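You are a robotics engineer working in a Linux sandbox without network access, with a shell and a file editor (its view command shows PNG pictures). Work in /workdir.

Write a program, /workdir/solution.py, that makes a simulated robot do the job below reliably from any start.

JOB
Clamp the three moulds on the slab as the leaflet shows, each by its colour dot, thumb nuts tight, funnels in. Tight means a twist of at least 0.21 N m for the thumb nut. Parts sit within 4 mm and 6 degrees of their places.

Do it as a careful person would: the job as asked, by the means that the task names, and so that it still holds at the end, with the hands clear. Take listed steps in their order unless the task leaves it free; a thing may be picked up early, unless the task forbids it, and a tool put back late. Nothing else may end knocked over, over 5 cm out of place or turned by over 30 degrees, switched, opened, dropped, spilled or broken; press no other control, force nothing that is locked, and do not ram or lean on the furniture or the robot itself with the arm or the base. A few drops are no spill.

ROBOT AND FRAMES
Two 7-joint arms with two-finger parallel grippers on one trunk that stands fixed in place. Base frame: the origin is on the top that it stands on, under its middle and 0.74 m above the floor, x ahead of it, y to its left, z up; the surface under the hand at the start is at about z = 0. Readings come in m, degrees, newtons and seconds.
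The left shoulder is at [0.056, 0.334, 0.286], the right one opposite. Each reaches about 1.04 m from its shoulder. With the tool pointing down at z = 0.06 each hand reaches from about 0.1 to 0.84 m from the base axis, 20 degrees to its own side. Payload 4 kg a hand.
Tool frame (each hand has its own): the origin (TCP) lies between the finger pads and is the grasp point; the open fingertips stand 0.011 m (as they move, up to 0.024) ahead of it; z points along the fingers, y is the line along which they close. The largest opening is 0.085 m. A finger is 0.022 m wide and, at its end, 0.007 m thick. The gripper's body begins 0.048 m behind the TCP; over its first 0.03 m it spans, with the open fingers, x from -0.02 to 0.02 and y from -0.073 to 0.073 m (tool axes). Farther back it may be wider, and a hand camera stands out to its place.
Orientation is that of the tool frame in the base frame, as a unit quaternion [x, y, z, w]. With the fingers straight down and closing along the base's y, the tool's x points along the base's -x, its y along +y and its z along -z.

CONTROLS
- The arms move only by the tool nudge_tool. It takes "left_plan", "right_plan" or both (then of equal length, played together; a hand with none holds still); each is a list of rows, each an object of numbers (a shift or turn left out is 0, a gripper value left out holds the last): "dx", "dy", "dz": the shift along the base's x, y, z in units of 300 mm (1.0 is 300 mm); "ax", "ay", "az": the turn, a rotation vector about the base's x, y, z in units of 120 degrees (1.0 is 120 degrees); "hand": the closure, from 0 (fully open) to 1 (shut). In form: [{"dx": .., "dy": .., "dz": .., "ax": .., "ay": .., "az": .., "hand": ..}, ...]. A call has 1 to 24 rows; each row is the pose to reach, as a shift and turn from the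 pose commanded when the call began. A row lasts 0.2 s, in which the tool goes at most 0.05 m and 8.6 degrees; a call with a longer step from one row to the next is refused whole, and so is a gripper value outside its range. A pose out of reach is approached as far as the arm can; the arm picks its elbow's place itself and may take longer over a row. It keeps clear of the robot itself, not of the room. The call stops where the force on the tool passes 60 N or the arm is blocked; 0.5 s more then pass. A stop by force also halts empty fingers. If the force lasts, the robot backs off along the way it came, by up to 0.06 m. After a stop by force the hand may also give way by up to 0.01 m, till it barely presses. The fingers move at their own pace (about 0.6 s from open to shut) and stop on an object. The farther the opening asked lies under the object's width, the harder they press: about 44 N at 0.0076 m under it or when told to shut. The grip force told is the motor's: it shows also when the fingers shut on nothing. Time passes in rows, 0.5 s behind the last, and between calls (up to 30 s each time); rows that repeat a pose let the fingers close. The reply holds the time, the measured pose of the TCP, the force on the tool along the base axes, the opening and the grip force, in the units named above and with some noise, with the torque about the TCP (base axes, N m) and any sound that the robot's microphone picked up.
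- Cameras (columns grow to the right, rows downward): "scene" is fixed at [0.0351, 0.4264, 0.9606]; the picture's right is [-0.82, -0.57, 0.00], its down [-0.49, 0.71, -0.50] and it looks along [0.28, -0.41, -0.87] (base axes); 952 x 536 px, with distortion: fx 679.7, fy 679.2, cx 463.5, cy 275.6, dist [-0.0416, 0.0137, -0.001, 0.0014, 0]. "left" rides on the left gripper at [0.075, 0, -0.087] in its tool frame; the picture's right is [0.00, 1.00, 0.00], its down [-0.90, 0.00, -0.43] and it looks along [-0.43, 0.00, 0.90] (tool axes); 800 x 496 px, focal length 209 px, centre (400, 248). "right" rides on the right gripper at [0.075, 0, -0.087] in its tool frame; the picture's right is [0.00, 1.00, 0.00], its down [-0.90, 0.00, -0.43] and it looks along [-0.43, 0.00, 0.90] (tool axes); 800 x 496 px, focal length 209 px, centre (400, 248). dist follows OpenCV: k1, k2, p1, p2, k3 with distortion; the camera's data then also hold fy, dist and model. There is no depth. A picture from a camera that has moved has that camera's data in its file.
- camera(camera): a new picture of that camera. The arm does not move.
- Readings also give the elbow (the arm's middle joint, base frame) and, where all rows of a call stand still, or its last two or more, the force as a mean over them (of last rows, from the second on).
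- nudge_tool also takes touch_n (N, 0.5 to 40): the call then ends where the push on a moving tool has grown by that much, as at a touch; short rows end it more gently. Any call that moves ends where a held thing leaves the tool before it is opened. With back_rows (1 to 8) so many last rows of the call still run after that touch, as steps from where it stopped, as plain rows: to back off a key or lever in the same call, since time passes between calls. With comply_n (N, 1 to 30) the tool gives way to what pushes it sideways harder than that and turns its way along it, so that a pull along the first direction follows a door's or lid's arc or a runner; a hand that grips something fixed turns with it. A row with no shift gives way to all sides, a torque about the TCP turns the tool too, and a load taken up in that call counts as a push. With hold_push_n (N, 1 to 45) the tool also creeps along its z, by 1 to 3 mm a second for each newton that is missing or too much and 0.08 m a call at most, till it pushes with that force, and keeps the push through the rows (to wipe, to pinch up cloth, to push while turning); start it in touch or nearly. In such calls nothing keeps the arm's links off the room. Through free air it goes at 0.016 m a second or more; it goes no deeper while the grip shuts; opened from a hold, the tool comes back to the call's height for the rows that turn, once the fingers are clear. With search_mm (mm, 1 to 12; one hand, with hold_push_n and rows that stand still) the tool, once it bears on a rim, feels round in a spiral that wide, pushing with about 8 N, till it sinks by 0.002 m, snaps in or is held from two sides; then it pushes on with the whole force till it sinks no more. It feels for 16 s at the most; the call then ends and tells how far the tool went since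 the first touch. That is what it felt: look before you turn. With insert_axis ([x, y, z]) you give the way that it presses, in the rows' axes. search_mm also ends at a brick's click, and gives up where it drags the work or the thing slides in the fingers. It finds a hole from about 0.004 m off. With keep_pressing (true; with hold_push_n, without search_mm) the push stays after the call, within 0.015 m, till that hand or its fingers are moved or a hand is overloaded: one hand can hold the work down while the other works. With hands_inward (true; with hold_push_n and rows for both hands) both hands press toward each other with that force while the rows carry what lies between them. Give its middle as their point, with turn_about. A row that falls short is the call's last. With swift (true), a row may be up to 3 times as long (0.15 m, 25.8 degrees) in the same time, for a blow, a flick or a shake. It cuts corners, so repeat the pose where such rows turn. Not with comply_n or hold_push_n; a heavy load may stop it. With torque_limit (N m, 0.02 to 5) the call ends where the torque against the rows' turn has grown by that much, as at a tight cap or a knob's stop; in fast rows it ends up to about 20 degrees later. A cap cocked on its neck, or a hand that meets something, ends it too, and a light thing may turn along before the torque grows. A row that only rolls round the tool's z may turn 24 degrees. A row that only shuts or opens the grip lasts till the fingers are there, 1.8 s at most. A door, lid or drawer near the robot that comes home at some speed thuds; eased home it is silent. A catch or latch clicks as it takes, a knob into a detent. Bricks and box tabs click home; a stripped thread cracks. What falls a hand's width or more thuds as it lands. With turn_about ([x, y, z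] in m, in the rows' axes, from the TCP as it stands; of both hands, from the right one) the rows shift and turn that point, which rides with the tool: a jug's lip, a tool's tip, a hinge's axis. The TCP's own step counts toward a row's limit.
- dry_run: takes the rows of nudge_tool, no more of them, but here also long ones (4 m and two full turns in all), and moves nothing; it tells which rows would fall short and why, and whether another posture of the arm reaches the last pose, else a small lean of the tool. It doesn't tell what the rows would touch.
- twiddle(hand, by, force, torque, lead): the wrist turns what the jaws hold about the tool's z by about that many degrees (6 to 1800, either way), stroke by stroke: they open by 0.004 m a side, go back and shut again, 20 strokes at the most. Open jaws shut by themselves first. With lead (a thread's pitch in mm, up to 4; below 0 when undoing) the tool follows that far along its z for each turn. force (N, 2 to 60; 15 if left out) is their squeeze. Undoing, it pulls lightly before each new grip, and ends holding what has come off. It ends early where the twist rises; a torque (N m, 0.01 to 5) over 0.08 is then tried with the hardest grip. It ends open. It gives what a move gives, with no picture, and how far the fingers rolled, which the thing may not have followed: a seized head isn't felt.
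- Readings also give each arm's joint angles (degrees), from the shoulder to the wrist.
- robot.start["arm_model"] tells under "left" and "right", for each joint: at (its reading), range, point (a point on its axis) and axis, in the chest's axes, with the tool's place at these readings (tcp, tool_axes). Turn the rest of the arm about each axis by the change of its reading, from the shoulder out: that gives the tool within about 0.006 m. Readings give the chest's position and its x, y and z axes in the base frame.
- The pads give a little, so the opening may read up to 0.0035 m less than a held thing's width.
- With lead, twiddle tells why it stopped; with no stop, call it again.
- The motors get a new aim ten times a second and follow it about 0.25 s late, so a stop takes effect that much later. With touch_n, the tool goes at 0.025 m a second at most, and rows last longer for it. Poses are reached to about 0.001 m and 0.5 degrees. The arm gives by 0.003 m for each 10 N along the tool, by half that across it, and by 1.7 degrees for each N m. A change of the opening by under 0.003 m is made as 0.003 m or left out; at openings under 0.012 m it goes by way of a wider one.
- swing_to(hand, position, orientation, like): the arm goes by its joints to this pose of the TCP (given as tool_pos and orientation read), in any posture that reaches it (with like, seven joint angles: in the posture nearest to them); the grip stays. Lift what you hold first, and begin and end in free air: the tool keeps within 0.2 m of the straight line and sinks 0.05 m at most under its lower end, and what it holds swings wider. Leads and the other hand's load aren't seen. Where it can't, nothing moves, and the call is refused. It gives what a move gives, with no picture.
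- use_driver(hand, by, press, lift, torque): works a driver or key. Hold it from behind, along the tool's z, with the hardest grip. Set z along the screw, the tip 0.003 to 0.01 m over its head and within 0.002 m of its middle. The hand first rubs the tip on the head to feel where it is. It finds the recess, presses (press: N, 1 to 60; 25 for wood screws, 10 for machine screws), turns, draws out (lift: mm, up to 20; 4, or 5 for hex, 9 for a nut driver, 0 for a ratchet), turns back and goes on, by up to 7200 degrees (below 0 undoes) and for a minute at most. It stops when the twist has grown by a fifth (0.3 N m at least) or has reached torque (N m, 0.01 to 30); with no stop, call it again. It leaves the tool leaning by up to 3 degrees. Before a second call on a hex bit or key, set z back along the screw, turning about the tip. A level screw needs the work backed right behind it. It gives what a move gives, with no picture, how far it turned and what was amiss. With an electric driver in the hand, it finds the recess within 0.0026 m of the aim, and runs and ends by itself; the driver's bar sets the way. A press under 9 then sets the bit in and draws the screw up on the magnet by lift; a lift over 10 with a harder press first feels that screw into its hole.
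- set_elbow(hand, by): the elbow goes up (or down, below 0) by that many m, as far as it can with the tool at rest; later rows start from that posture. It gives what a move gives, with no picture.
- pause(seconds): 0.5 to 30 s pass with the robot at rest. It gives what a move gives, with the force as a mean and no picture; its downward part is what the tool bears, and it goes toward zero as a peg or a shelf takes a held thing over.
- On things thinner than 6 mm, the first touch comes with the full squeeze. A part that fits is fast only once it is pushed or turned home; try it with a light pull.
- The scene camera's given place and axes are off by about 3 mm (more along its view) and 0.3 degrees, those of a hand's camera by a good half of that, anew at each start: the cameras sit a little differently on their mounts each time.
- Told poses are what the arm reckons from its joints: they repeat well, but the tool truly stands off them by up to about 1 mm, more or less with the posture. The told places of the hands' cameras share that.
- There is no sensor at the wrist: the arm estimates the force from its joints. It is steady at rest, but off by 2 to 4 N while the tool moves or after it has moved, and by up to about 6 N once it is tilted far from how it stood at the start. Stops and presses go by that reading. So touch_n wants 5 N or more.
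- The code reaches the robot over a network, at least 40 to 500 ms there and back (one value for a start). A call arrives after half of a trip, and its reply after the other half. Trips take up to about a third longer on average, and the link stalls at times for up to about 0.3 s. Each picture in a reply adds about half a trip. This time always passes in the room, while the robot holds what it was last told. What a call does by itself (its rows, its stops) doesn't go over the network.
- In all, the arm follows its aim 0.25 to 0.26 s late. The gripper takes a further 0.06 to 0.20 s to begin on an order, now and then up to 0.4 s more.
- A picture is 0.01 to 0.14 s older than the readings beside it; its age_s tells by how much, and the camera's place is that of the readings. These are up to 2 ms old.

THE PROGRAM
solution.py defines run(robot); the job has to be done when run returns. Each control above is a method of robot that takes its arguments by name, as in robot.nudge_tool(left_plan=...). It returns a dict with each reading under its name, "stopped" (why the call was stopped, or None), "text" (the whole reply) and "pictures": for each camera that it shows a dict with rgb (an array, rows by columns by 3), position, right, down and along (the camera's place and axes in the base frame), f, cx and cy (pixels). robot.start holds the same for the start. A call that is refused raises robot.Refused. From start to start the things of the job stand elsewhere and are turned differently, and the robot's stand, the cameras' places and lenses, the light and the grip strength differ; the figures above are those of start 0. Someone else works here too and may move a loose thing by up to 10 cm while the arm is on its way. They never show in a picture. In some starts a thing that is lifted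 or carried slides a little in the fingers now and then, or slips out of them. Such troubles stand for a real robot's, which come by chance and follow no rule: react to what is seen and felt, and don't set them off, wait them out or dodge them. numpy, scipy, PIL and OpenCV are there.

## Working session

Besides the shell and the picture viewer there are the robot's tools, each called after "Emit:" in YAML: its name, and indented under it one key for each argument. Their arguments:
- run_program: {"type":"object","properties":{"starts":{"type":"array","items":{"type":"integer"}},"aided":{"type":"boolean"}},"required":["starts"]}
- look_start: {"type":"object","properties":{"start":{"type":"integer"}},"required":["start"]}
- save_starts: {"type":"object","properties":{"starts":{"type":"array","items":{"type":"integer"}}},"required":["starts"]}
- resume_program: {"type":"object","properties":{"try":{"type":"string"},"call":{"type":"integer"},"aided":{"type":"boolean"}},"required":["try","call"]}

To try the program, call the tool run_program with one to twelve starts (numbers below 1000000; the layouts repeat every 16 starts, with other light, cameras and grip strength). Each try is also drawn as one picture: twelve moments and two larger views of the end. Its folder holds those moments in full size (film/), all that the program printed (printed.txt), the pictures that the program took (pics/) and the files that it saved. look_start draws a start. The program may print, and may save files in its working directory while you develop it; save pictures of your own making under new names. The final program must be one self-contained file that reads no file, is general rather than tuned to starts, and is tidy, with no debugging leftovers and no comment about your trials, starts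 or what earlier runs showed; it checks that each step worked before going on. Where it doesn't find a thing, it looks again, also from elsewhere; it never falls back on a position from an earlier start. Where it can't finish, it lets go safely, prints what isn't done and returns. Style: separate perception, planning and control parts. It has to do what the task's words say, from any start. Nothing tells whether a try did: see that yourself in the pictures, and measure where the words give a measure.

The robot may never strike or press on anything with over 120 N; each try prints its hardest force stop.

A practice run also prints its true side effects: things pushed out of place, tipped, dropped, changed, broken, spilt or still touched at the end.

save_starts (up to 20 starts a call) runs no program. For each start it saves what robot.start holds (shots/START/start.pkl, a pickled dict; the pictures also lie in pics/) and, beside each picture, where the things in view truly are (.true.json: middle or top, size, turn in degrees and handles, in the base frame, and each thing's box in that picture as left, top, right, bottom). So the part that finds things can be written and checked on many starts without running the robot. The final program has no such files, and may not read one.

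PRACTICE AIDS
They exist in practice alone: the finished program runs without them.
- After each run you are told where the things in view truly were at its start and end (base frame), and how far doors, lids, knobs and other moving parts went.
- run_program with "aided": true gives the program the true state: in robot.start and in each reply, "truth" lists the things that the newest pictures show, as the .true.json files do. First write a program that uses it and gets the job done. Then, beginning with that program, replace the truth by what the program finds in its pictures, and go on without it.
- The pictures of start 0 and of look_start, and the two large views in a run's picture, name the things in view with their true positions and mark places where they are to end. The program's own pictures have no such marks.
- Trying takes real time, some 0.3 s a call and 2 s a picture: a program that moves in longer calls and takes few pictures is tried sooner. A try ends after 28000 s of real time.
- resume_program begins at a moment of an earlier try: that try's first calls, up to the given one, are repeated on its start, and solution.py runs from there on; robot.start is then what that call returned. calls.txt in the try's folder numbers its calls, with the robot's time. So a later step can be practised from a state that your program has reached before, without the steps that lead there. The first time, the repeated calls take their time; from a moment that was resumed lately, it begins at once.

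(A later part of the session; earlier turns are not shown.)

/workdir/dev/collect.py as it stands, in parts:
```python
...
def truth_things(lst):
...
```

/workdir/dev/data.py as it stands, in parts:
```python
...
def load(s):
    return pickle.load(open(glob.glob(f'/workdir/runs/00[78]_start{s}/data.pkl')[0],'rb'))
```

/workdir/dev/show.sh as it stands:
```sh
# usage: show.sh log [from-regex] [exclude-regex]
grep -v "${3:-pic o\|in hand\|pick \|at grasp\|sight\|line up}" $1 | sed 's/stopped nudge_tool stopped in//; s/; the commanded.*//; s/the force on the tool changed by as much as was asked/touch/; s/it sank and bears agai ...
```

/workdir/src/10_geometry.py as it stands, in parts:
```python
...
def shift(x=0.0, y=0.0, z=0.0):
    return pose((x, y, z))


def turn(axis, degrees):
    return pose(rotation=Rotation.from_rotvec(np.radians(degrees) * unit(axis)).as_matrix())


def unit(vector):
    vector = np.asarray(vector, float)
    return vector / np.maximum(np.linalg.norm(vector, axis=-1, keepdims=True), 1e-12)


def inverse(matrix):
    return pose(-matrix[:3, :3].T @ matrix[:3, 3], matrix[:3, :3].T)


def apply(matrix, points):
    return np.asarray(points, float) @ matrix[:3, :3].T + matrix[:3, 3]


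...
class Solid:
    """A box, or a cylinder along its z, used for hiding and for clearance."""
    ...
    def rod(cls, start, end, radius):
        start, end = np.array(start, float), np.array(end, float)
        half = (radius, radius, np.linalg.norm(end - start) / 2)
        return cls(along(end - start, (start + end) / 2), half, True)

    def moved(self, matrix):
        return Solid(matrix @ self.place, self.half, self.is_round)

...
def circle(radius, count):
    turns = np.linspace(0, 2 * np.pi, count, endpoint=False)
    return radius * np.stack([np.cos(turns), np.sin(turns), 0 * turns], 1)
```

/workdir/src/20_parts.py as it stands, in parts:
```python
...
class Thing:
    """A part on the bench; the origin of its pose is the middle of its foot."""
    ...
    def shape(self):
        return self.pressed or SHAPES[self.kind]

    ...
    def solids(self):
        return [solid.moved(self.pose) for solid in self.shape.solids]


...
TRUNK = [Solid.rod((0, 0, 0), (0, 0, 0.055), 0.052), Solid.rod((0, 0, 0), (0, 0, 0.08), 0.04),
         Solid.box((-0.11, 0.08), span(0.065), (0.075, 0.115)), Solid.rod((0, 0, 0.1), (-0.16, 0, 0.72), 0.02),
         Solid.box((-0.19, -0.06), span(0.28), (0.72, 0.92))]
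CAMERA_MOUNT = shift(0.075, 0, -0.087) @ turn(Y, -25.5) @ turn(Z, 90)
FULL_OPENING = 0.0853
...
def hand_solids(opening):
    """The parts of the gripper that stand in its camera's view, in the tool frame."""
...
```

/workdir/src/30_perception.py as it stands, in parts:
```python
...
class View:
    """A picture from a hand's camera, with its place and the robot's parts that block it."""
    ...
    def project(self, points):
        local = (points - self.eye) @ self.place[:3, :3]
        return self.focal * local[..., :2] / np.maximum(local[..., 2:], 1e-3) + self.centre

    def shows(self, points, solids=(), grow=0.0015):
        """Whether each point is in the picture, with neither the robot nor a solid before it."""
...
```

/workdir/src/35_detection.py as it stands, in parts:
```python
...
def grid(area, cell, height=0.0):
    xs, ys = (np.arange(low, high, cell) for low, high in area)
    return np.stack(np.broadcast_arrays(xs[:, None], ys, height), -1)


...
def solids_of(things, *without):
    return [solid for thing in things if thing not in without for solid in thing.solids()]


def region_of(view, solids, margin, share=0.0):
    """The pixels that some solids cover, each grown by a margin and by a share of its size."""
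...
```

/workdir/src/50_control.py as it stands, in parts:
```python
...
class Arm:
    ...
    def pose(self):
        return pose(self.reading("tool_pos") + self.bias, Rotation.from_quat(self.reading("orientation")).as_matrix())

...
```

```bash
cd /workdir; for s in 194 201; do echo == $s; bash dev/show.sh runs/014_start$s/log.txt | head -70; done
```

```text
== 194
  32 #18 stock: missing [('slab', ''), ('bar', ''), ('holder', '')] None
  32 #18 TROUBLE the slab and its dots are not to be found
  81 #37 LOST nut
  81 #37 stock: missing [('slab', ''), ('bar', ''), ('holder', '')] None
  81 #37 TROUBLE the slab and its dots are not to be found
 104 #46 LOST funnel
 104 #46 LOST nut
 104 #46 LOST funnel
 104 #46 LOST nut
 104 #46 stock: missing [('bar', ''), ('holder', ''), ('nut', '')] None
 104 #46 TROUBLE the slab and its dots are not to be found
 146 #65 LOST nut
 146 #65 LOST funnel
 146 #65 stock: missing [('bar', ''), ('holder', ''), ('nut', '')] ['pink', 'blue', 'yellow']
 170 #72 mount left d[-0.8 -2.1 0.7] r[-0.2 -0.1 -0.1] d[297.3 -81.6 0.0] r[0.0 0.0 -90.0]
 184 #77 guesses [(0.0, array([ 0.594, -0.134,  0.007]), 2)]
 193 #81 close look nut 0.0 [ 0.591 -0.161  0.005] 2
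 209 #89 LOST funnel
 209 #89 LOST nut
 209 #89 stock: missing [('bar', ''), ('holder', ''), ('nut', '')] ['pink', 'blue', 'yellow']
 209 #89 guesses [(np.float64(1.62), array([0.701, 0.411, 0.026]), 11), (0.0, array([0.504, 0.641, 0.003]), 7), (0.0, array([0.402, 0.642, 0.006]), 7), (0.0, array([0.825
 229 #95 close look nut 1.92 [0.67  0.475 0.008] 5
 229 #95 === transfer frame right 0.8 True lean 0 0
 251 #111 gripped 0.0541 0.054 28.7 [-1.4, -0.5, 1.8]
 269 #124    row 9 (right): touch
 269 #124 lowered d[-0.1 1.1 50.9] r[-0.0 0.2 0.2] [-0.6, -0.8, 2.0]
 281 #125    row 2 (right): sank
 281 #125 felt d[-0.2 2.3 0.6] r[-2.7 0.3 0.2] [0.7, -2.3, 2.1] True
 284 #128 after: frame 0.61 380 d[-0.1 -0.7 0.7] r[0.0 0.0 0.2]
 284 #128 === transfer pink block right 0.5 True lean 0 0
 303 #143 gripped 0.0403 0.0422 28.9 [-0.6, 0.1, -0.5]
 324 #158    row 5 (right): touch
 324 #158 lowered d[-0.2 0.1 1.8] r[-0.2 0.0 -0.0] [-1.8, -2.8, 1.0]
 327 #161 after: pink block 0.94 52 d[0.3 0.2 0.8] r[0.7 -0.6 0.0]
 327 #161 === transfer blue block right 0.7 True lean 0 0
 345 #176 gripped 0.0403 0.0422 28.8 [-1.5, -0.5, -0.6]
 366 #191    row 6 (right): touch
 366 #191 lowered d[0.4 0.1 1.7] r[0.1 -0.2 -0.0] [-0.6, -1.6, 1.6]
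 369 #194 after: blue block 0.94 54 d[0.3 0.1 1.7] r[-0.4 0.2 -0.3]
 369 #194 === transfer yellow block left 0.7 True lean 0 0
 395 #208 gripped 0.0403 0.0422 28.5 [-0.3, 0.3, 0.8]
 418 #224 lowered d[-0.4 -0.7 0.5] r[-0.3 0.3 -0.1] [-1.5, 1.6, 7.6]
 421 #227 after: yellow block 1.00 51 d[-0.4 -0.5 -1.6] r[0.0 -0.4 0.2]
 421 #227 === transfer pink cover right 3.1 True lean 15 15
 461 #246 gripped 0.0484 0.0501 28.6 [-0.1, -1.3, -0.4]
 480 #259    row 11 (right): touch
 480 #259 lowered d[0.4 0.0 3.4] r[-0.1 0.1 0.2] [-0.2, -0.9, 0.8]
 490 #260    row 2 (right): sank
 490 #260 felt d[-0.6 2.8 0.4] r[-0.8 -1.4 -0.2] [0.0, -1.8, 0.3] True
 493 #263 after: pink cover 1.00 74 d[-0.4 2.1 0.3] r[-0.2 -0.9 -0.2]
 493 #263 === transfer blue cover left 0.8 True lean 0 0
 509 #270 LOST blue cover
 509 #270 TROUBLE the blue cover is not where it was
 532 #279 guesses [(np.float64(1.98), array([0.423, 0.513, 0.01 ]), 1)]
 548 #285 close look blue cover 1.97 [0.423 0.513 0.01 ] 0
 548 #285 === transfer blue cover left 0.7 True lean 0 0
 571 #300 gripped 0.0403 0.0421 28.7 [0.7, -1.0, 2.2]
 574 #303 TROUBLE the part slipped out of the fingers
 578 #304 DROPPED blue cover d[358.1 199.0 141.4] r[-128.8 -125.2 -0.7] 0.0
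 578 #304 LOST blue cover
 595 #311 guesses [(np.float64(1.6), array([0.327, 0.265, 0.02 ]), 90)]
 614 #317 close look blue cover 1.66 [0.326 0.265 0.02 ] 89
 614 #317 === transfer blue cover right 7.6 False lean 44 45
 652 #335 gripped 0.0481 0.0501 28.5 [-1.1, -3.3, 1.7]
 677 #348    row 8 (right): touch
 677 #348 lowered d[0.1 0.1 1.9] r[0.0 -0.2 -0.2] [-0.7, -3.4, 1.9]
 680 #351 === transfer blue cover right 0.8 True lean 0 0
 702 #366 gripped 0.0403 0.0421 28.7 [-1.4, -2.3, -0.8]
 722 #379    row 5 (right): touch
 722 #379 lowered d[0.5 0.2 0.8] r[-0.1 -0.0 0.1] [-2.4, -0.7, 2.7]
== 201
  35 #18 stock: missing [('slab', ''), ('holder', ''), ('nut', ''), ('nut', ''), ('funnel', ''), ('funnel', '')] None
  35 #18 TROUBLE the slab and its dots are not to be found
  86 #37 stock: missing [('holder', ''), ('nut', ''), ('nut', ''), ('funnel', ''), ('funnel', '')] ['pink', 'blue', 'yellow']
  86 #37 === transfer frame right 2.6 True lean 0 0
 113 #44 mount right d[0.3 -2.2 2.2] r[-0.0 0.2 0.1] d[264.8 -14.7 0.0] r[0.0 0.0 -93.6]
 130 #56 gripped 0.054 0.054 37.3 [-0.8, 2.0, 0.6]
 149 #69    row 11 (right): touch
 149 #69 lowered d[0.4 -0.2 46.4] r[0.1 0.1 -0.1] [1.3, 1.5, -1.3]
 161 #70    row 2 (right): sank
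 161 #70 felt d[-0.9 -0.5 -0.8] r[-0.3 -0.3 -0.3] [1.2, 1.9, 0.2] True
 164 #73 after: frame 0.92 299 d[-0.6 -0.5 -0.3] r[-0.0 -0.3 0.0]
 164 #73 === transfer pink block right 0.9 True lean 0 0
 186 #86 gripped 0.0404 0.0422 37.0 [-1.1, -1.1, 3.1]
 211 #100 lowered d[0.1 -0.1 -0.4] r[0.2 0.3 0.2] [0.3, -0.2, 2.1]
 214 #103 after: pink block 1.00 50 d[-0.5 -0.3 -2.1] r[-0.5 -0.4 0.2]
 214 #103 === transfer blue block right 0.6 True lean 0 0
 234 #115 gripped 0.0404 0.0422 37.0 [0.9, 1.4, -0.2]
 254 #127    row 9 (right): touch
 254 #127 lowered d[0.5 0.3 10.5] r[-0.1 0.4 -0.1] [0.4, 0.7, 1.5]
 256 #128    row 2 (right): sank
 256 #128 felt d[0.6 0.2 -0.9] r[0.7 0.1 -0.1] [1.2, 1.4, 1.2] True
 260 #131 after: blue block 1.00 51 d[0.2 0.7 -1.4] r[-0.2 -0.4 -0.1]
 260 #131 === transfer yellow block left 0.8 True lean 0 0
 286 #140 mount left d[-1.0 0.3 0.3] r[0.0 -0.1 -0.0] d[265.0 -15.9 0.0] r[0.0 -0.0 -93.3]
 311 #156 gripped 0.04 0.0422 37.2 [-0.7, 0.3, 2.5]
 335 #171 lowered d[0.1 -0.2 1.1] r[-0.1 0.4 0.3] [-0.9, 0.9, 5.3]
 339 #174 after: yellow block 1.00 52 d[-0.2 0.6 -1.6] r[-0.8 -0.0 0.2]
 339 #174 === transfer pink cover right 0.6 True lean 0 0
 370 #190 gripped 0.0404 0.0421 36.9 [-1.6, -0.1, 0.3]
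 390 #203 lowered d[0.5 -0.1 -0.7] r[0.3 0.0 -0.0] [1.0, 0.4, 6.3]
 394 #206 after: pink cover 0.99 76 d[1.3 -0.4 -0.5] r[0.5 -0.2 0.8]
 394 #206 === transfer blue cover left 1.6 True lean 15 15
 429 #223 gripped 0.0404 0.0421 36.2 [0.3, -0.1, 1.9]
 450 #238 lowered d[0.4 -0.3 -0.4] r[-0.3 0.3 0.1] [-1.7, 3.0, 6.5]
 454 #241 after: blue cover 1.00 74 d[0.4 0.2 -0.8] r[-0.4 0.2 -0.1]
 454 #241 === transfer yellow cover right 1.9 True lean 0 0
 490 #260 gripped 0.0404 0.0421 35.9 [0.1, 2.2, 1.9]
 514 #273 lowered d[-0.5 0.4 -0.2] r[0.3 -0.2 -0.1] [-1.6, -2.3, 7.3]
 518 #276 after: yellow cover 0.92 74 d[-0.1 0.8 -0.9] r[0.5 -0.0 -0.9]
 518 #276 TROUBLE there is no way to move the bar
 522 #278 TROUBLE there is no way to move the bar
 525 #279 TROUBLE there is no way to move the bar
 562 #298 LOST funnel
 562 #298 stock: missing [('nut', ''), ('nut', ''), ('funnel', ''), ('funnel', '')] ['pink', 'blue', 'yellow']
 585 #305 guesses [(0.0, array([0.641, 0.457, 0.021]), 10), (0.0, array([0.776, 0.211, 0.01 ]), 83), (0.0, array([0.592, 0.513, 0.05 ]), 21), (0.0, array([0.674, 0.505, 0
 615 #311 close look funnel 1.7 [0.607 0.54  0.03 ] 144
 658 #329 stock: missing [('nut', ''), ('nut', ''), ('funnel', '')] ['pink', 'blue', 'yellow']
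 658 #329 guesses [(0.0, array([0.817, 0.334, 0.01 ]), 70), (0.0, array([-0.137, -0.118,  0.011]), 68)]
 658 #329 === transfer bar left 0.9 True lean 0 0
 700 #345 gripped 0.032 0.0322 36.7 [0.1, 0.3, -1.0]
 724 #359    row 5 (left): touch
 724 #359 lowered d[0.1 -0.5 2.8] r[-0.1 0.2 -0.1] [0.3, -0.8, -0.4]
 727 #362 after: bar 0.99 168 d[0.1 -1.2 -0.5] r[0.1 -0.2 0.0]
 759 #379 LOST funnel
 759 #379 stock: missing [('nut', ''), ('nut', ''), ('funnel', '')] ['pink', 'blue', 'yellow']
 759 #379 guesses [(0.0, array([ 0.849, -0.376,  0.011]), 12), (0.0, array([-0.137, -0.116,  0.01 ]), 37)]
 759 #379 TROUBLE the nut is not to be found
 790 #390 guesses [(0.0, array([0.634, 0.535, 0.019]), 11)]
 811 #398 close look funnel 0.0 [0.621 0.525 0.009] 69
 856 #417 LOST funnel
 856 #417 stock: missing [('nut', ''), ('nut', ''), ('funnel', '')] ['pink', 'blue', 'yellow']
 856 #417 guesses [(0.0, array([0.674, 0.125, 0.015]), 55)]
 908 #433 LOST funnel
 908 #433 stock: missing [('nut', ''), ('nut', ''), ('funnel', '')] ['pink', 'blue', 'yellow']
 908 #433 guesses [(0.0, array([ 0.832, -0.352,  0.008]), 13), (0.0, array([0.83 , 0.345, 0.005]), 12), (0.0, array([-0.136, -0.113,  0.01 ]), 33)]
 908 #433 TROUBLE the nut is not to be found
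 953 #446 guesses [(0.0, array([0.301, 0.127, 0.009]), 77), (0.0, array([ 0.498, -0.112,  0.009]), 71), (0.0, array([0.302, 0.029, 0.011]), 76), (0.0, array([ 0.307, -0.0
 980 #454 close look funnel 0.0 [0.318 0.11  0.008] 72
1004 #459 close look funnel 1.6 [ 0.5   -0.167  0.029] 162
1046 #477 LOST funnel
```

```bash
cd /workdir; ls runs/014_start194/pics | head -20; head -30 runs/014_start194/calls.txt | cut -c1-200
```

```text
000_left.json
000_left.png
000_right.json
000_right.png
000_scene.json
000_scene.png
005_left.json
005_left.png
007_left.json
007_left.png
010_left.json
010_left.png
012_left.json
012_left.png
015_right.json
015_right.png
017_right.json
017_right.png
020_right.json
020_right.png
1 1.6 s nudge_tool
2 2.6 s nudge_tool
3 8.4 s swing_to
4 8.6 s camera
5 11.3 s nudge_tool
6 11.4 s camera
7 14.4 s nudge_tool
8 14.5 s camera
9 17.3 s nudge_tool
10 17.4 s camera
11 23.2 s swing_to
12 23.3 s camera
13 26.0 s nudge_tool
14 26.1 s camera
15 29.1 s swing_to
16 29.2 s camera
17 31.9 s swing_to
18 32.1 s camera
19 47.2 s pause
20 50.5 s swing_to
21 53.8 s swing_to
22 53.9 s camera
23 57.3 s nudge_tool
24 57.4 s camera
25 60.1 s nudge_tool
26 60.2 s camera
27 63.6 s swing_to
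28 63.7 s camera
29 67.3 s swing_to
30 70.6 s swing_to
```

```bash
cd /workdir; cat dev/tile.py; python3 - <<'E'
import cv2,numpy as np,glob
ims=[]
for s in (194,201,195):
    fs=sorted(f for f in glob.glob(f'runs/014_start{s}/pics/*.png') if 'scene' not in f)
    row=[cv2.imread(f) for f in [fs[2],fs[6]]]
    ims.append(np.hstack(row))
cv2.imwrite('/tmp/a.png',np.vstack(ims))
E
```

```text
import sys,cv2,numpy as np
# tile.py out cols x0 y0 x1 y1 scale files...
out,cols,x0,y0,x1,y1,k=sys.argv[1],*map(int,sys.argv[2:7]),float(sys.argv[7])
ims=[]
for f in sys.argv[8:]:
    im=cv2.resize(cv2.imread(f)[y0:y1,x0:x1],None,fx=k,fy=k,interpolation=cv2.INTER_AREA if k<1 else cv2.INTER_CUBIC)
    cv2.putText(im,f.split('start')[-1][:22],(4,14),0,0.45,(255,255,0),1); ims.append(im)
while len(ims)%cols: ims.append(0*ims[0])
cv2.imwrite(out,np.vstack([np.hstack(ims[i:i+cols]) for i in range(0,len(ims),cols)]))
```

View /tmp/a.png

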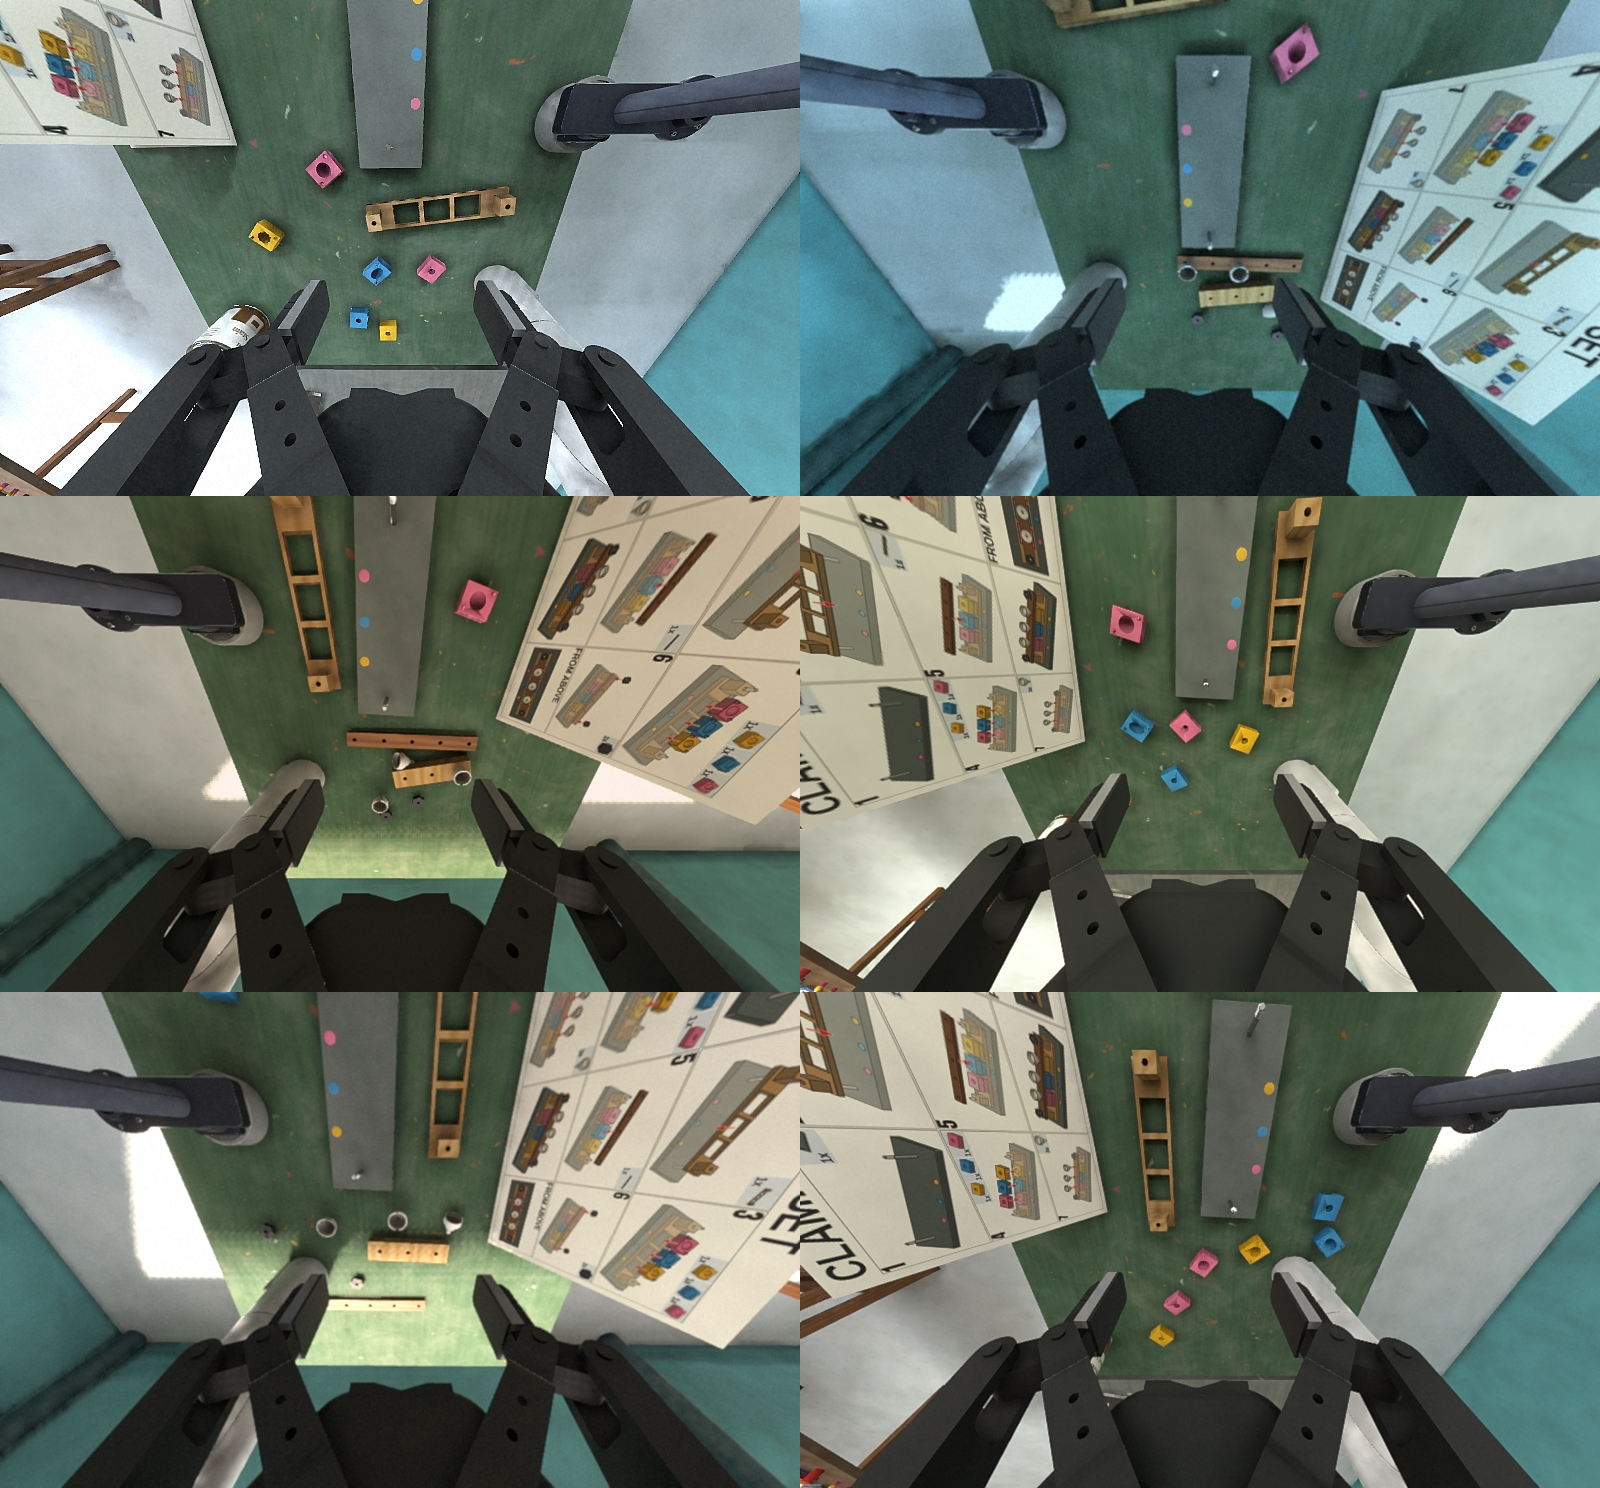

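```bash
cd /workdir; ls runs | tr '\n' ' '; echo; ls shots | tr '\n' ' '; ls shots/0 shots/0/pics; cat dev/data.py dev/truth.py; cat /tmp/t5.py; cat runs/014_start194/pics/005_left.json; df -h /workdir | tail -1
```

```text
002_start9 003_start9 005_start9 006_start9 007_start160 007_start161 007_start163 007_start171 008_start162 008_start164 008_start165 008_start166 008_start167 008_start168 008_start169 008_start170 008_start172 008_start173 008_start174 008_start175 009_start166 009_start172 009_start174 010_start172 011_start172 012_start164 012_start165 012_start166 012_start172 013_start177 013_start180 013_start181 013_start182 013_start183 013_start188 013_start190 013_start191 014_start192 014_start193 014_start194 014_start195 014_start197 014_start199 014_start201 014_start202 014_start203 014_start205 014_start206 014_start207 
0 1 10 11 12 13 14 15 16 17 2 25 27 3 32 4 43 5 6 7 8 9 shots/0:
pics
start.pkl

shots/0/pics:
000_left.json
000_left.png
000_left.true.json
000_right.json
000_right.png
000_right.true.json
000_scene.json
000_scene.png
000_scene.true.json
import pickle, glob, re
def load(s):
    return pickle.load(open(glob.glob(f'/workdir/runs/00[78]_start{s}/data.pkl')[0],'rb'))
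import json
def truth(s):
    th={}
    for c in ['scene','left','right']:
        for t in json.load(open(f'/workdir/shots/{s}/pics/000_{c}.true.json'))['things']:
            th[(t['name'],tuple(t['centre']))]=t
    return th
exec(open('/workdir/dev/lib.py').read())
ims=[]
for s in map(int,sys.argv[1:]):
    d=load(s); t0=time.time(); vs=mkviews(d,lambda p:p['tag']=='survey')
    found=Finder(vs,WORK_AREA,[]).find(WANTED); t1=time.time(); cl=Clutter(vs,found); lf=cl.find_leaflet(vs); tr=[x for x in d['truth'] if x['name']=='leaflet'][0]; print('   leaflet',round(cl.score,2),(lf.pose[:2,3]-tr['centre'][:2]).round(3),round(yaw_of(lf.pose)-tr['yaw'])); cl=Clutter(vs,found+[lf])
    th=truth_things(d['truth']); tl={tuple(x['centre'][:2]):x['tilt'] for x in d['truth']}
    msg=[]; used=set()
    for t in th:
        c=[f for f in found if f.name==t.name]
        f=min(c,key=lambda f:np.linalg.norm((f.middle-t.middle)[:2])) if c else None
        e=np.linalg.norm((f.middle-t.middle)[:2])*1e3 if c else 999; tilt=tl[tuple(t.pose[:2,3])]
        per={'slab':360,'nut':60}.get(t.kind,180); dy=0 if t.kind=='funnel' or not c else (yaw_of(f.pose)-yaw_of(t.pose)+per/2)%per-per/2
        if e>6 or abs(dy)>(12 if t.kind=='nut' else 4) or abs(tilt_of(f.pose)-tilt)>10 or (not tilt and abs(f.pose[2,3]-t.pose[2,3])>.004): msg.append('%s@%s e%.0f dy%.0f tilt %d/%d z%.0f/%.0f'%(t.name,t.pose[:2,3],e,dy,tilt_of(f.pose) if c else -1,tilt,f.pose[2,3]*1e3 if c else -1,t.pose[2,3]*1e3))
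    slab=[f for f in found if f.kind=='slab']
    print(s,len(found),'%.1fs %.1fs'%(t1-t0,time.time()-t1),read_dots(vs,slab[0]) if slab else None,msg,flush=True)
    im=cv2.applyColorMap((cl.heights.clip(0)*900).astype(np.uint8),cv2.COLORMAP_JET); im[cl.heights<0]=0; im[cl.bare]=(40,90,40)
    for t in th: im[tuple(np.rint(cl.cells(t.middle)[:2]).astype(int))]=255
    ims.append(cv2.resize(im[::-1,::-1],None,fx=2.3,fy=2.3,interpolation=cv2.INTER_NEAREST))
while len(ims)%4: ims.append(ims[0]*0)
cv2.imwrite(f'/tmp/sheet{sys.argv[1]}.png',np.vstack([np.hstack(ims[i:i+4]) for i in range(0,len(ims),4)]))
{"position": [0.2793, 0.0448, 0.4177], "right": [-1.0, 0.0029, -0.0007], "down": [0.0024, 0.9046, 0.4264], "along": [0.0018, 0.4264, -0.9046], "f": 208.7, "cx": 400.0, "cy": 248.0, "age_s": 0.021}/dev/vda        252G  5.1G   77G   7% /
```

Emit:
save_starts:
  starts: [300,301,302,303,304,305,306,307,308,309,310,311,312,313,314,315,316,317,318,319]

```text
shots/300: start.pkl, pics/000_scene.true.json, pics/000_right.true.json, pics/000_left.true.json
shots/301: start.pkl, pics/000_scene.true.json, pics/000_right.true.json, pics/000_left.true.json
shots/302: start.pkl, pics/000_scene.true.json, pics/000_right.true.json, pics/000_left.true.json
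shots/303: start.pkl, pics/000_scene.true.json, pics/000_right.true.json, pics/000_left.true.json
shots/304: start.pkl, pics/000_scene.true.json, pics/000_right.true.json, pics/000_left.true.json
shots/305: start.pkl, pics/000_scene.true.json, pics/000_right.true.json, pics/000_left.true.json
shots/306: start.pkl, pics/000_scene.true.json, pics/000_right.true.json, pics/000_left.true.json
shots/307: start.pkl, pics/000_scene.true.json, pics/000_right.true.json, pics/000_left.true.json
shots/308: start.pkl, pics/000_scene.true.json, pics/000_right.true.json, pics/000_left.true.json
shots/309: start.pkl, pics/000_scene.true.json, pics/000_right.true.json, pics/000_left.true.json
shots/310: start.pkl, pics/000_scene.true.json, pics/000_right.true.json, pics/000_left.true.json
shots/311: start.pkl, pics/000_scene.true.json, pics/000_right.true.json, pics/000_left.true.json
shots/312: start.pkl, pics/000_scene.true.json, pics/000_right.true.json, pics/000_left.true.json
shots/313: start.pkl, pics/000_scene.true.json, pics/000_right.true.json, pics/000_left.true.json
shots/314: start.pkl, pics/000_scene.true.json, pics/000_right.true.json, pics/000_left.true.json
shots/315: start.pkl, pics/000_scene.true.json, pics/000_right.true.json, pics/000_left.true.json
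shots/316: start.pkl, pics/000_scene.true.json, pics/000_right.true.json, pics/000_left.true.json
shots/317: start.pkl, pics/000_scene.true.json, pics/000_right.true.json, pics/000_left.true.json
shots/318: start.pkl, pics/000_scene.true.json, pics/000_right.true.json, pics/000_left.true.json
shots/319: start.pkl, pics/000_scene.true.json, pics/000_right.true.json, pics/000_left.true.json
```

Emit:
save_starts:
  starts: [320,321,322,323,324,325,326,327,328,329,330,331,332,333,334,335,336,337,338,339]

```text
shots/320: start.pkl, pics/000_scene.true.json, pics/000_right.true.json, pics/000_left.true.json
shots/321: start.pkl, pics/000_scene.true.json, pics/000_right.true.json, pics/000_left.true.json
shots/322: start.pkl, pics/000_scene.true.json, pics/000_right.true.json, pics/000_left.true.json
shots/323: start.pkl, pics/000_scene.true.json, pics/000_right.true.json, pics/000_left.true.json
shots/324: start.pkl, pics/000_scene.true.json, pics/000_right.true.json, pics/000_left.true.json
shots/325: start.pkl, pics/000_scene.true.json, pics/000_right.true.json, pics/000_left.true.json
shots/326: start.pkl, pics/000_scene.true.json, pics/000_right.true.json, pics/000_left.true.json
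shots/327: start.pkl, pics/000_scene.true.json, pics/000_right.true.json, pics/000_left.true.json
shots/328: start.pkl, pics/000_scene.true.json, pics/000_right.true.json, pics/000_left.true.json
shots/329: start.pkl, pics/000_scene.true.json, pics/000_right.true.json, pics/000_left.true.json
shots/330: start.pkl, pics/000_scene.true.json, pics/000_right.true.json, pics/000_left.true.json
shots/331: start.pkl, pics/000_scene.true.json, pics/000_right.true.json, pics/000_left.true.json
shots/332: start.pkl, pics/000_scene.true.json, pics/000_right.true.json, pics/000_left.true.json
shots/333: start.pkl, pics/000_scene.true.json, pics/000_right.true.json, pics/000_left.true.json
shots/334: start.pkl, pics/000_scene.true.json, pics/000_right.true.json, pics/000_left.true.json
shots/335: start.pkl, pics/000_scene.true.json, pics/000_right.true.json, pics/000_left.true.json
shots/336: start.pkl, pics/000_scene.true.json, pics/000_right.true.json, pics/000_left.true.json
shots/337: start.pkl, pics/000_scene.true.json, pics/000_right.true.json, pics/000_left.true.json
shots/338: start.pkl, pics/000_scene.true.json, pics/000_right.true.json, pics/000_left.true.json
shots/339: start.pkl, pics/000_scene.true.json, pics/000_right.true.json, pics/000_left.true.json
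```

Emit:
save_starts:
  starts: [340,341,342,343,344,345,346,347,348,349,350,351,352,353,354,355,356,357,358,359]

```text
shots/340: start.pkl, pics/000_scene.true.json, pics/000_right.true.json, pics/000_left.true.json
shots/341: start.pkl, pics/000_scene.true.json, pics/000_right.true.json, pics/000_left.true.json
shots/342: start.pkl, pics/000_scene.true.json, pics/000_right.true.json, pics/000_left.true.json
shots/343: start.pkl, pics/000_scene.true.json, pics/000_right.true.json, pics/000_left.true.json
shots/344: start.pkl, pics/000_scene.true.json, pics/000_right.true.json, pics/000_left.true.json
shots/345: start.pkl, pics/000_scene.true.json, pics/000_right.true.json, pics/000_left.true.json
shots/346: start.pkl, pics/000_scene.true.json, pics/000_right.true.json, pics/000_left.true.json
shots/347: start.pkl, pics/000_scene.true.json, pics/000_right.true.json, pics/000_left.true.json
shots/348: start.pkl, pics/000_scene.true.json, pics/000_right.true.json, pics/000_left.true.json
shots/349: start.pkl, pics/000_scene.true.json, pics/000_right.true.json, pics/000_left.true.json
shots/350: start.pkl, pics/000_scene.true.json, pics/000_right.true.json, pics/000_left.true.json
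shots/351: start.pkl, pics/000_scene.true.json, pics/000_right.true.json, pics/000_left.true.json
shots/352: start.pkl, pics/000_scene.true.json, pics/000_right.true.json, pics/000_left.true.json
shots/353: start.pkl, pics/000_scene.true.json, pics/000_right.true.json, pics/000_left.true.json
shots/354: start.pkl, pics/000_scene.true.json, pics/000_right.true.json, pics/000_left.true.json
shots/355: start.pkl, pics/000_scene.true.json, pics/000_right.true.json, pics/000_left.true.json
shots/356: start.pkl, pics/000_scene.true.json, pics/000_right.true.json, pics/000_left.true.json
shots/357: start.pkl, pics/000_scene.true.json, pics/000_right.true.json, pics/000_left.true.json
shots/358: start.pkl, pics/000_scene.true.json, pics/000_right.true.json, pics/000_left.true.json
shots/359: start.pkl, pics/000_scene.true.json, pics/000_right.true.json, pics/000_left.true.json
```

```bash
cd /workdir; head -c 1200 shots/300/pics/000_left.true.json; echo; sed -n 1,40p dev/collect.py; python3 - <<'E'
import cv2,numpy as np,glob
ims=[cv2.resize(cv2.imread(f'shots/{s}/pics/000_{c}.png'),None,fx=0.3,fy=0.3,interpolation=cv2.INTER_AREA) for s in range(300,340) for c in('left','right')]
cv2.imwrite('/tmp/a.png',np.vstack([np.hstack(ims[i:i+8]) for i in range(0,80,8)]))
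E
```

```text
{"time_s": 0.0, "things": [{"name": "clamping slab", "centre": [0.218, 0.005, 0.045], "size": [0.31, 0.11, 0.09], "yaw": -42.0, "tilt": 0, "foot_top_z": [0.0, 0.09], "box": [73, 0, 244, 149]}, {"name": "pocket frame", "centre": [0.463, 0.017, 0.023], "size": [0.276, 0.054, 0.046], "yaw": 95.0, "tilt": 0, "foot_top_z": [0.0, 0.046], "box": [146, 183, 318, 224]}, {"name": "clamp bar", "centre": [0.252, -0.223, 0.006], "size": [0.276, 0.032, 0.012], "yaw": 167.0, "tilt": 0, "foot_top_z": [0.0, 0.012], "box": [0, 0, 86, 163]}, {"name": "pink mould block", "centre": [0.522, 0.393, 0.015], "size": [0.05, 0.042, 0.03], "yaw": 146.0, "tilt": 0, "foot_top_z": [0.0, 0.03], "box": [422, 217, 455, 251]}, {"name": "pink mould cover", "centre": [0.511, 0.303, 0.011], "size": [0.05, 0.042, 0.022], "yaw": -81.0, "tilt": 0, "foot_top_z": [0.0, 0.022], "box": [378, 215, 407, 242]}, {"name": "small funnel", "centre": [0.26, -0.376, 0.022], "size": [0.036, 0.036, 0.044], "yaw": -98.0, "tilt": 0, "foot_top_z": [0.0, 0.044]}, {"name": "blue mould block", "centre": [0.238, 0.336, 0.015], "size": [0.05, 0.042, 0.03], "yaw": -12.0, "tilt": 0, "foot_top_z": [0.0, 0.03], "box": [395, 14, 434, 75]}, {"name": 
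import pickle, time
class NoClutter:
    def gap(self,c): return np.full(c.shape[:-1],1.0)
KINDS={'clamping slab':'slab','pocket frame':'frame','clamp bar':'bar','funnel holder':'holder','small funnel':'funnel','thumb nut':'nut'}
def truth_things(lst):
    out=[]
    for t in lst:
        n=t['name']; col=''
        if 'mould' in n: col,_,k=n.split()
        elif n in KINDS: k=KINDS[n]
        else: continue
        yaw=t['yaw']+(90 if k=='holder' else 0)
        z=t['foot_top_z'][0] if t['tilt']==0 else 0
        out.append(Thing(k,shift(t['centre'][0],t['centre'][1],z)@turn(Z,yaw),col))
    return out
def run(robot):
    link=Link(robot); arms={s:Arm(link,s) for s in ('left','right')}
    seen={}; shots=[]
    def note(r):
        for t in r.get('truth',[]): seen[(t['name'],tuple(t['centre']))]=t
    note(robot.start)
    def keep(p,cam,tag):
        p=dict(p); p['cam']=cam; p['tag']=tag; p['read']={k:v for k,v in link.readings.items() if k not in('pictures','truth','arm_model')}; shots.append(p)
    def snap(cam,tag):
        r=robot.camera(camera=cam); note(r); keep(r['pictures'][cam],cam,tag)
    for c,p in robot.start['pictures'].items(): keep(p,c,'start')
    def space(a,things):
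        o=arms['left' if a.side=='right' else 'right']; return Space(a.chain,things,NoClutter(),o.chain,o.joints)
    hb=hand_balls(FULL_OPENING)
    def go(a,target,things,rise=0.0):
        sp=space(a,things); st=sp.stance(target,rise,hb,a.joints)
        if st is None: return False
        end,room=sp.glide(a.joints[None],a.pose,shift(z=rise)@target,hb)
        if room[0]>0.02 and np.abs(end[0]-st[1]).max()<0.35:
            a.move(shift(z=rise)@target,0.045); return True
        rt=sp.route(a.joints,st[1],hb)
        if rt is None: print('no route'); return False
        for q in rt: a.swing(q)
        return True
    for a in arms.values(): a.move(shift(z=max(0,0.33-a.pose[2,3]))@a.pose)
```

View /tmp/a.png

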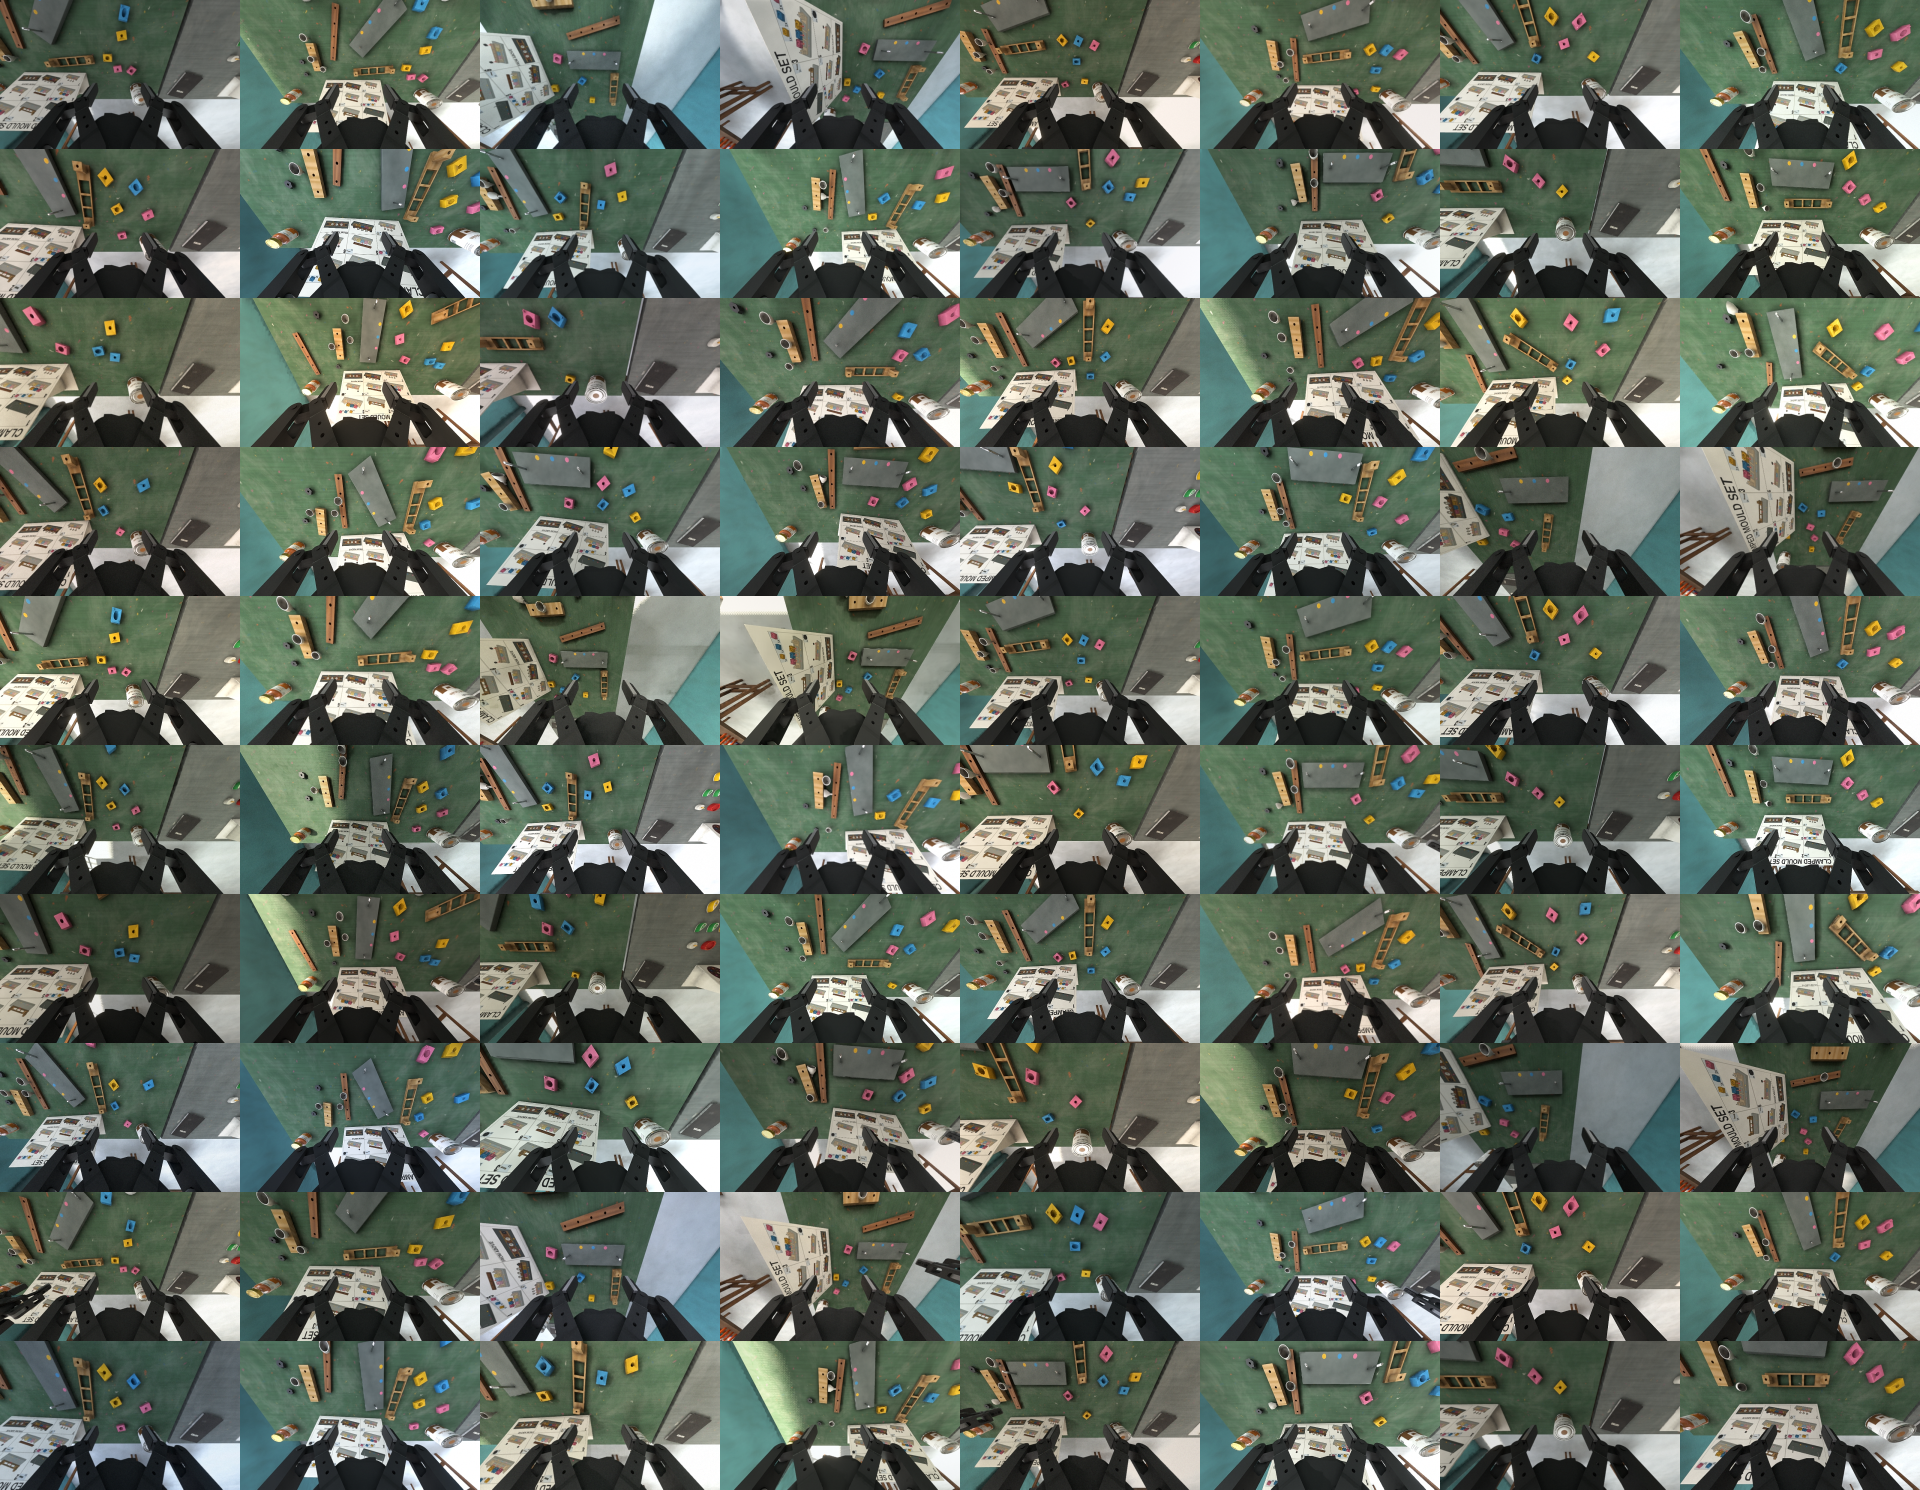

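```bash
mkdir -p /tmp/w && cd /workdir; cat > dev/sets.py <<'E'
import json,os,re
def layout_truth(s):
    th={}
    for k in [s%16]+[k for k in range(300,360) if k%16==s%16]:
        for c in('scene','left','right'):
            for t in json.load(open(f'/workdir/shots/{k}/pics/000_{c}.true.json'))['things']:
                if not any(n==t['name'] and np.hypot(p[0]-t['centre'][0],p[1]-t['centre'][1])<0.02 for n,p in th): th[(t['name'],tuple(t['centre']))]=t
    return list(th.values())
def picview(f):
    j=json.load(open(f[:-4]+'.json')); j['rgb']=cv2.imread(f)[:,:,::-1].copy()
    place=pose(j['position'],Rotation.from_matrix(np.column_stack([j['right'],j['down'],j['along']])).as_matrix()); tool=place@inverse(CAMERA_MOUNT)
    bl=[s.moved(tool) for s in hand_solids(FULL_OPENING)]+[Solid(s.place,s.half+0.004,s.is_round) for s in TRUNK]
    bl+=[Solid.rod((0.056,y,0),(0.056,y,0.36),0.075) for y in(-0.334,0.334)]
    v=View(j,place,tool,bl); v.raw=j['rgb']; v.file=f; return v
def survey_files(run):
    return sorted(f for f in glob.glob(run+'/pics/*.png') if 'scene' not in f and '/000_' not in f)[:8]
SURVEYS=[r for r in sorted(glob.glob('/workdir/runs/0*_start*')) if int(r.split('/')[-1][:3]) in (7,8,13,14,15)]
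E
cat > /tmp/w/c1.py <<'E'
exec(open('/workdir/dev/lib.py').read()); exec(open('/workdir/dev/sets.py').read())
files=[(s,f'/workdir/shots/{s}/pics/000_{c}.png') for s in range(300,360) for c in('left','right')]
files+=[(int(r.split('start')[1]),f) for r in SURVEYS for f in survey_files(r)[1::2]]
out=[]; LT={k:layout_truth(k) for k in range(16)}
print([len(v) for v in LT.values()])
for s,f in files:
    v=picview(f); tr=LT[s%16]; th=truth_things([t for t in tr if t['tilt']==0]); soft=cv2.GaussianBlur(v.image,(0,0),0.6)
    lf=[t for t in tr if t['name']=='leaflet'][0]; leaf=Thing('leaflet',shift(*lf['centre'][:2])@turn(Z,lf['yaw']))
    def col(P): return cv2.remap(soft,v.project(P)[None].astype(np.float32),None,cv2.INTER_LINEAR)[0]
    rec={'s':s,'f':f}
    G=grid(((0.1,0.62),(-0.62,0.55)),0.012).reshape(-1,3); sol=solids_of(th+[leaf])
    ok=v.shows(G,sol,0.012); rec['table']=(G[ok],col(G[ok]))
    for t in th:
        S=t.shape.surface; P=apply(t.pose,S[:,:3]); N=unit(S[:,3:])@t.pose[:3,:3].T
        ok=((N*unit(v.eye-P)).sum(1)>0.3); P=P[ok]
        ok=v.shows(P,solids_of(th+[leaf],t),0.004)&v.shows(P,t.solids(),-0.001)
        reg=cv2.erode(np.uint8(region_of(v,t.solids(),0)),np.ones((5,5))); P=P[ok]
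        if not len(P): continue
        px=np.rint(v.project(P)).astype(int); P=P[reg[px[:,1],px[:,0]]>0]
        if len(P)>3: rec.setdefault(t.colour or t.kind,[]).append((P,col(P)))
    out.append(rec)
pickle.dump(out,open('/tmp/w/col.pkl','wb')); print(len(out))
E
time python3 /tmp/w/c1.py
```

```text
[17, 17, 17, 16, 17, 17, 16, 17, 17, 16, 17, 16, 17, 16, 17, 17]
264
real	0m26.159s
user	0m25.101s
sys	0m0.994s
```

```bash
cd /workdir; cat > /tmp/w/c2.py <<'E'
import pickle,numpy as np,cv2
d=pickle.load(open('/tmp/w/col.pkl','rb'))
def tint(c): c=c+4; return np.log(c[:,::2]/c[:,1:2])
W=640
def canvas(): 
    im=np.full((W,W,3),255,np.uint8); return im
cols={'slab':(128,128,128),'frame':(0,160,220),'holder':(0,200,120),'bar':(0,50,150),'pink':(200,100,255),'blue':(255,100,0),'yellow':(0,220,220),'nut':(0,0,0),'funnel':(200,200,120),'table':(0,150,0)}
def px(t): return (int(W/2+t[0]*260),int(W*0.35-t[1]*260))
A,B,C=canvas(),canvas(),canvas()
rng=np.random.default_rng(0); T=[]
for r in d:
    tb=r['table'][1]
    if len(tb)<50: continue
    t0=np.median(tint(tb),0); T.append(np.r_[t0,np.median(tb[:,1])])
    cv2.circle(A,px(t0),1,cols['table'],-1)
    for k in cols:
        items=[r[k]] if k=='table' else r.get(k,[])
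        for P,c in items:
            t=tint(c)
            if k!='table':
                cv2.circle(A,px(np.median(t,0)),1,cols[k],-1); cv2.circle(B,px(np.median(t,0)-t0+[-.24,-.22]),1,cols[k],-1)
            for q in t[rng.choice(len(t),6 if k!='table' else 12)]: cv2.circle(C,px(q-t0+[-.24,-.22]),0,cols[k],-1)
for im in (A,B,C):
    for g in np.arange(-1,1.1,.5):
        cv2.line(im,px((g,-2)),px((g,2)),(220,220,220)); cv2.line(im,px((-2,g)),px((2,g)),(220,220,220))
cv2.imwrite('/tmp/a.png',np.hstack([A,B,C])); T=np.array(T); print(np.percentile(T,[0,2,25,50,75,98,100],axis=0).round(2))
E
python3 /tmp/w/c2.py
```

```text
[[-4.4000e-01 -3.7000e-01  5.7240e+01]
 [-3.2000e-01 -3.4000e-01  6.6540e+01]
 [-2.6000e-01 -2.7000e-01  8.3090e+01]
 [-2.2000e-01 -2.4000e-01  9.3060e+01]
 [-2.0000e-01 -2.1000e-01  1.0530e+02]
 [-7.0000e-02  0.0000e+00  1.4034e+02]
 [-0.0000e+00  3.0000e-02  1.7575e+02]]
```

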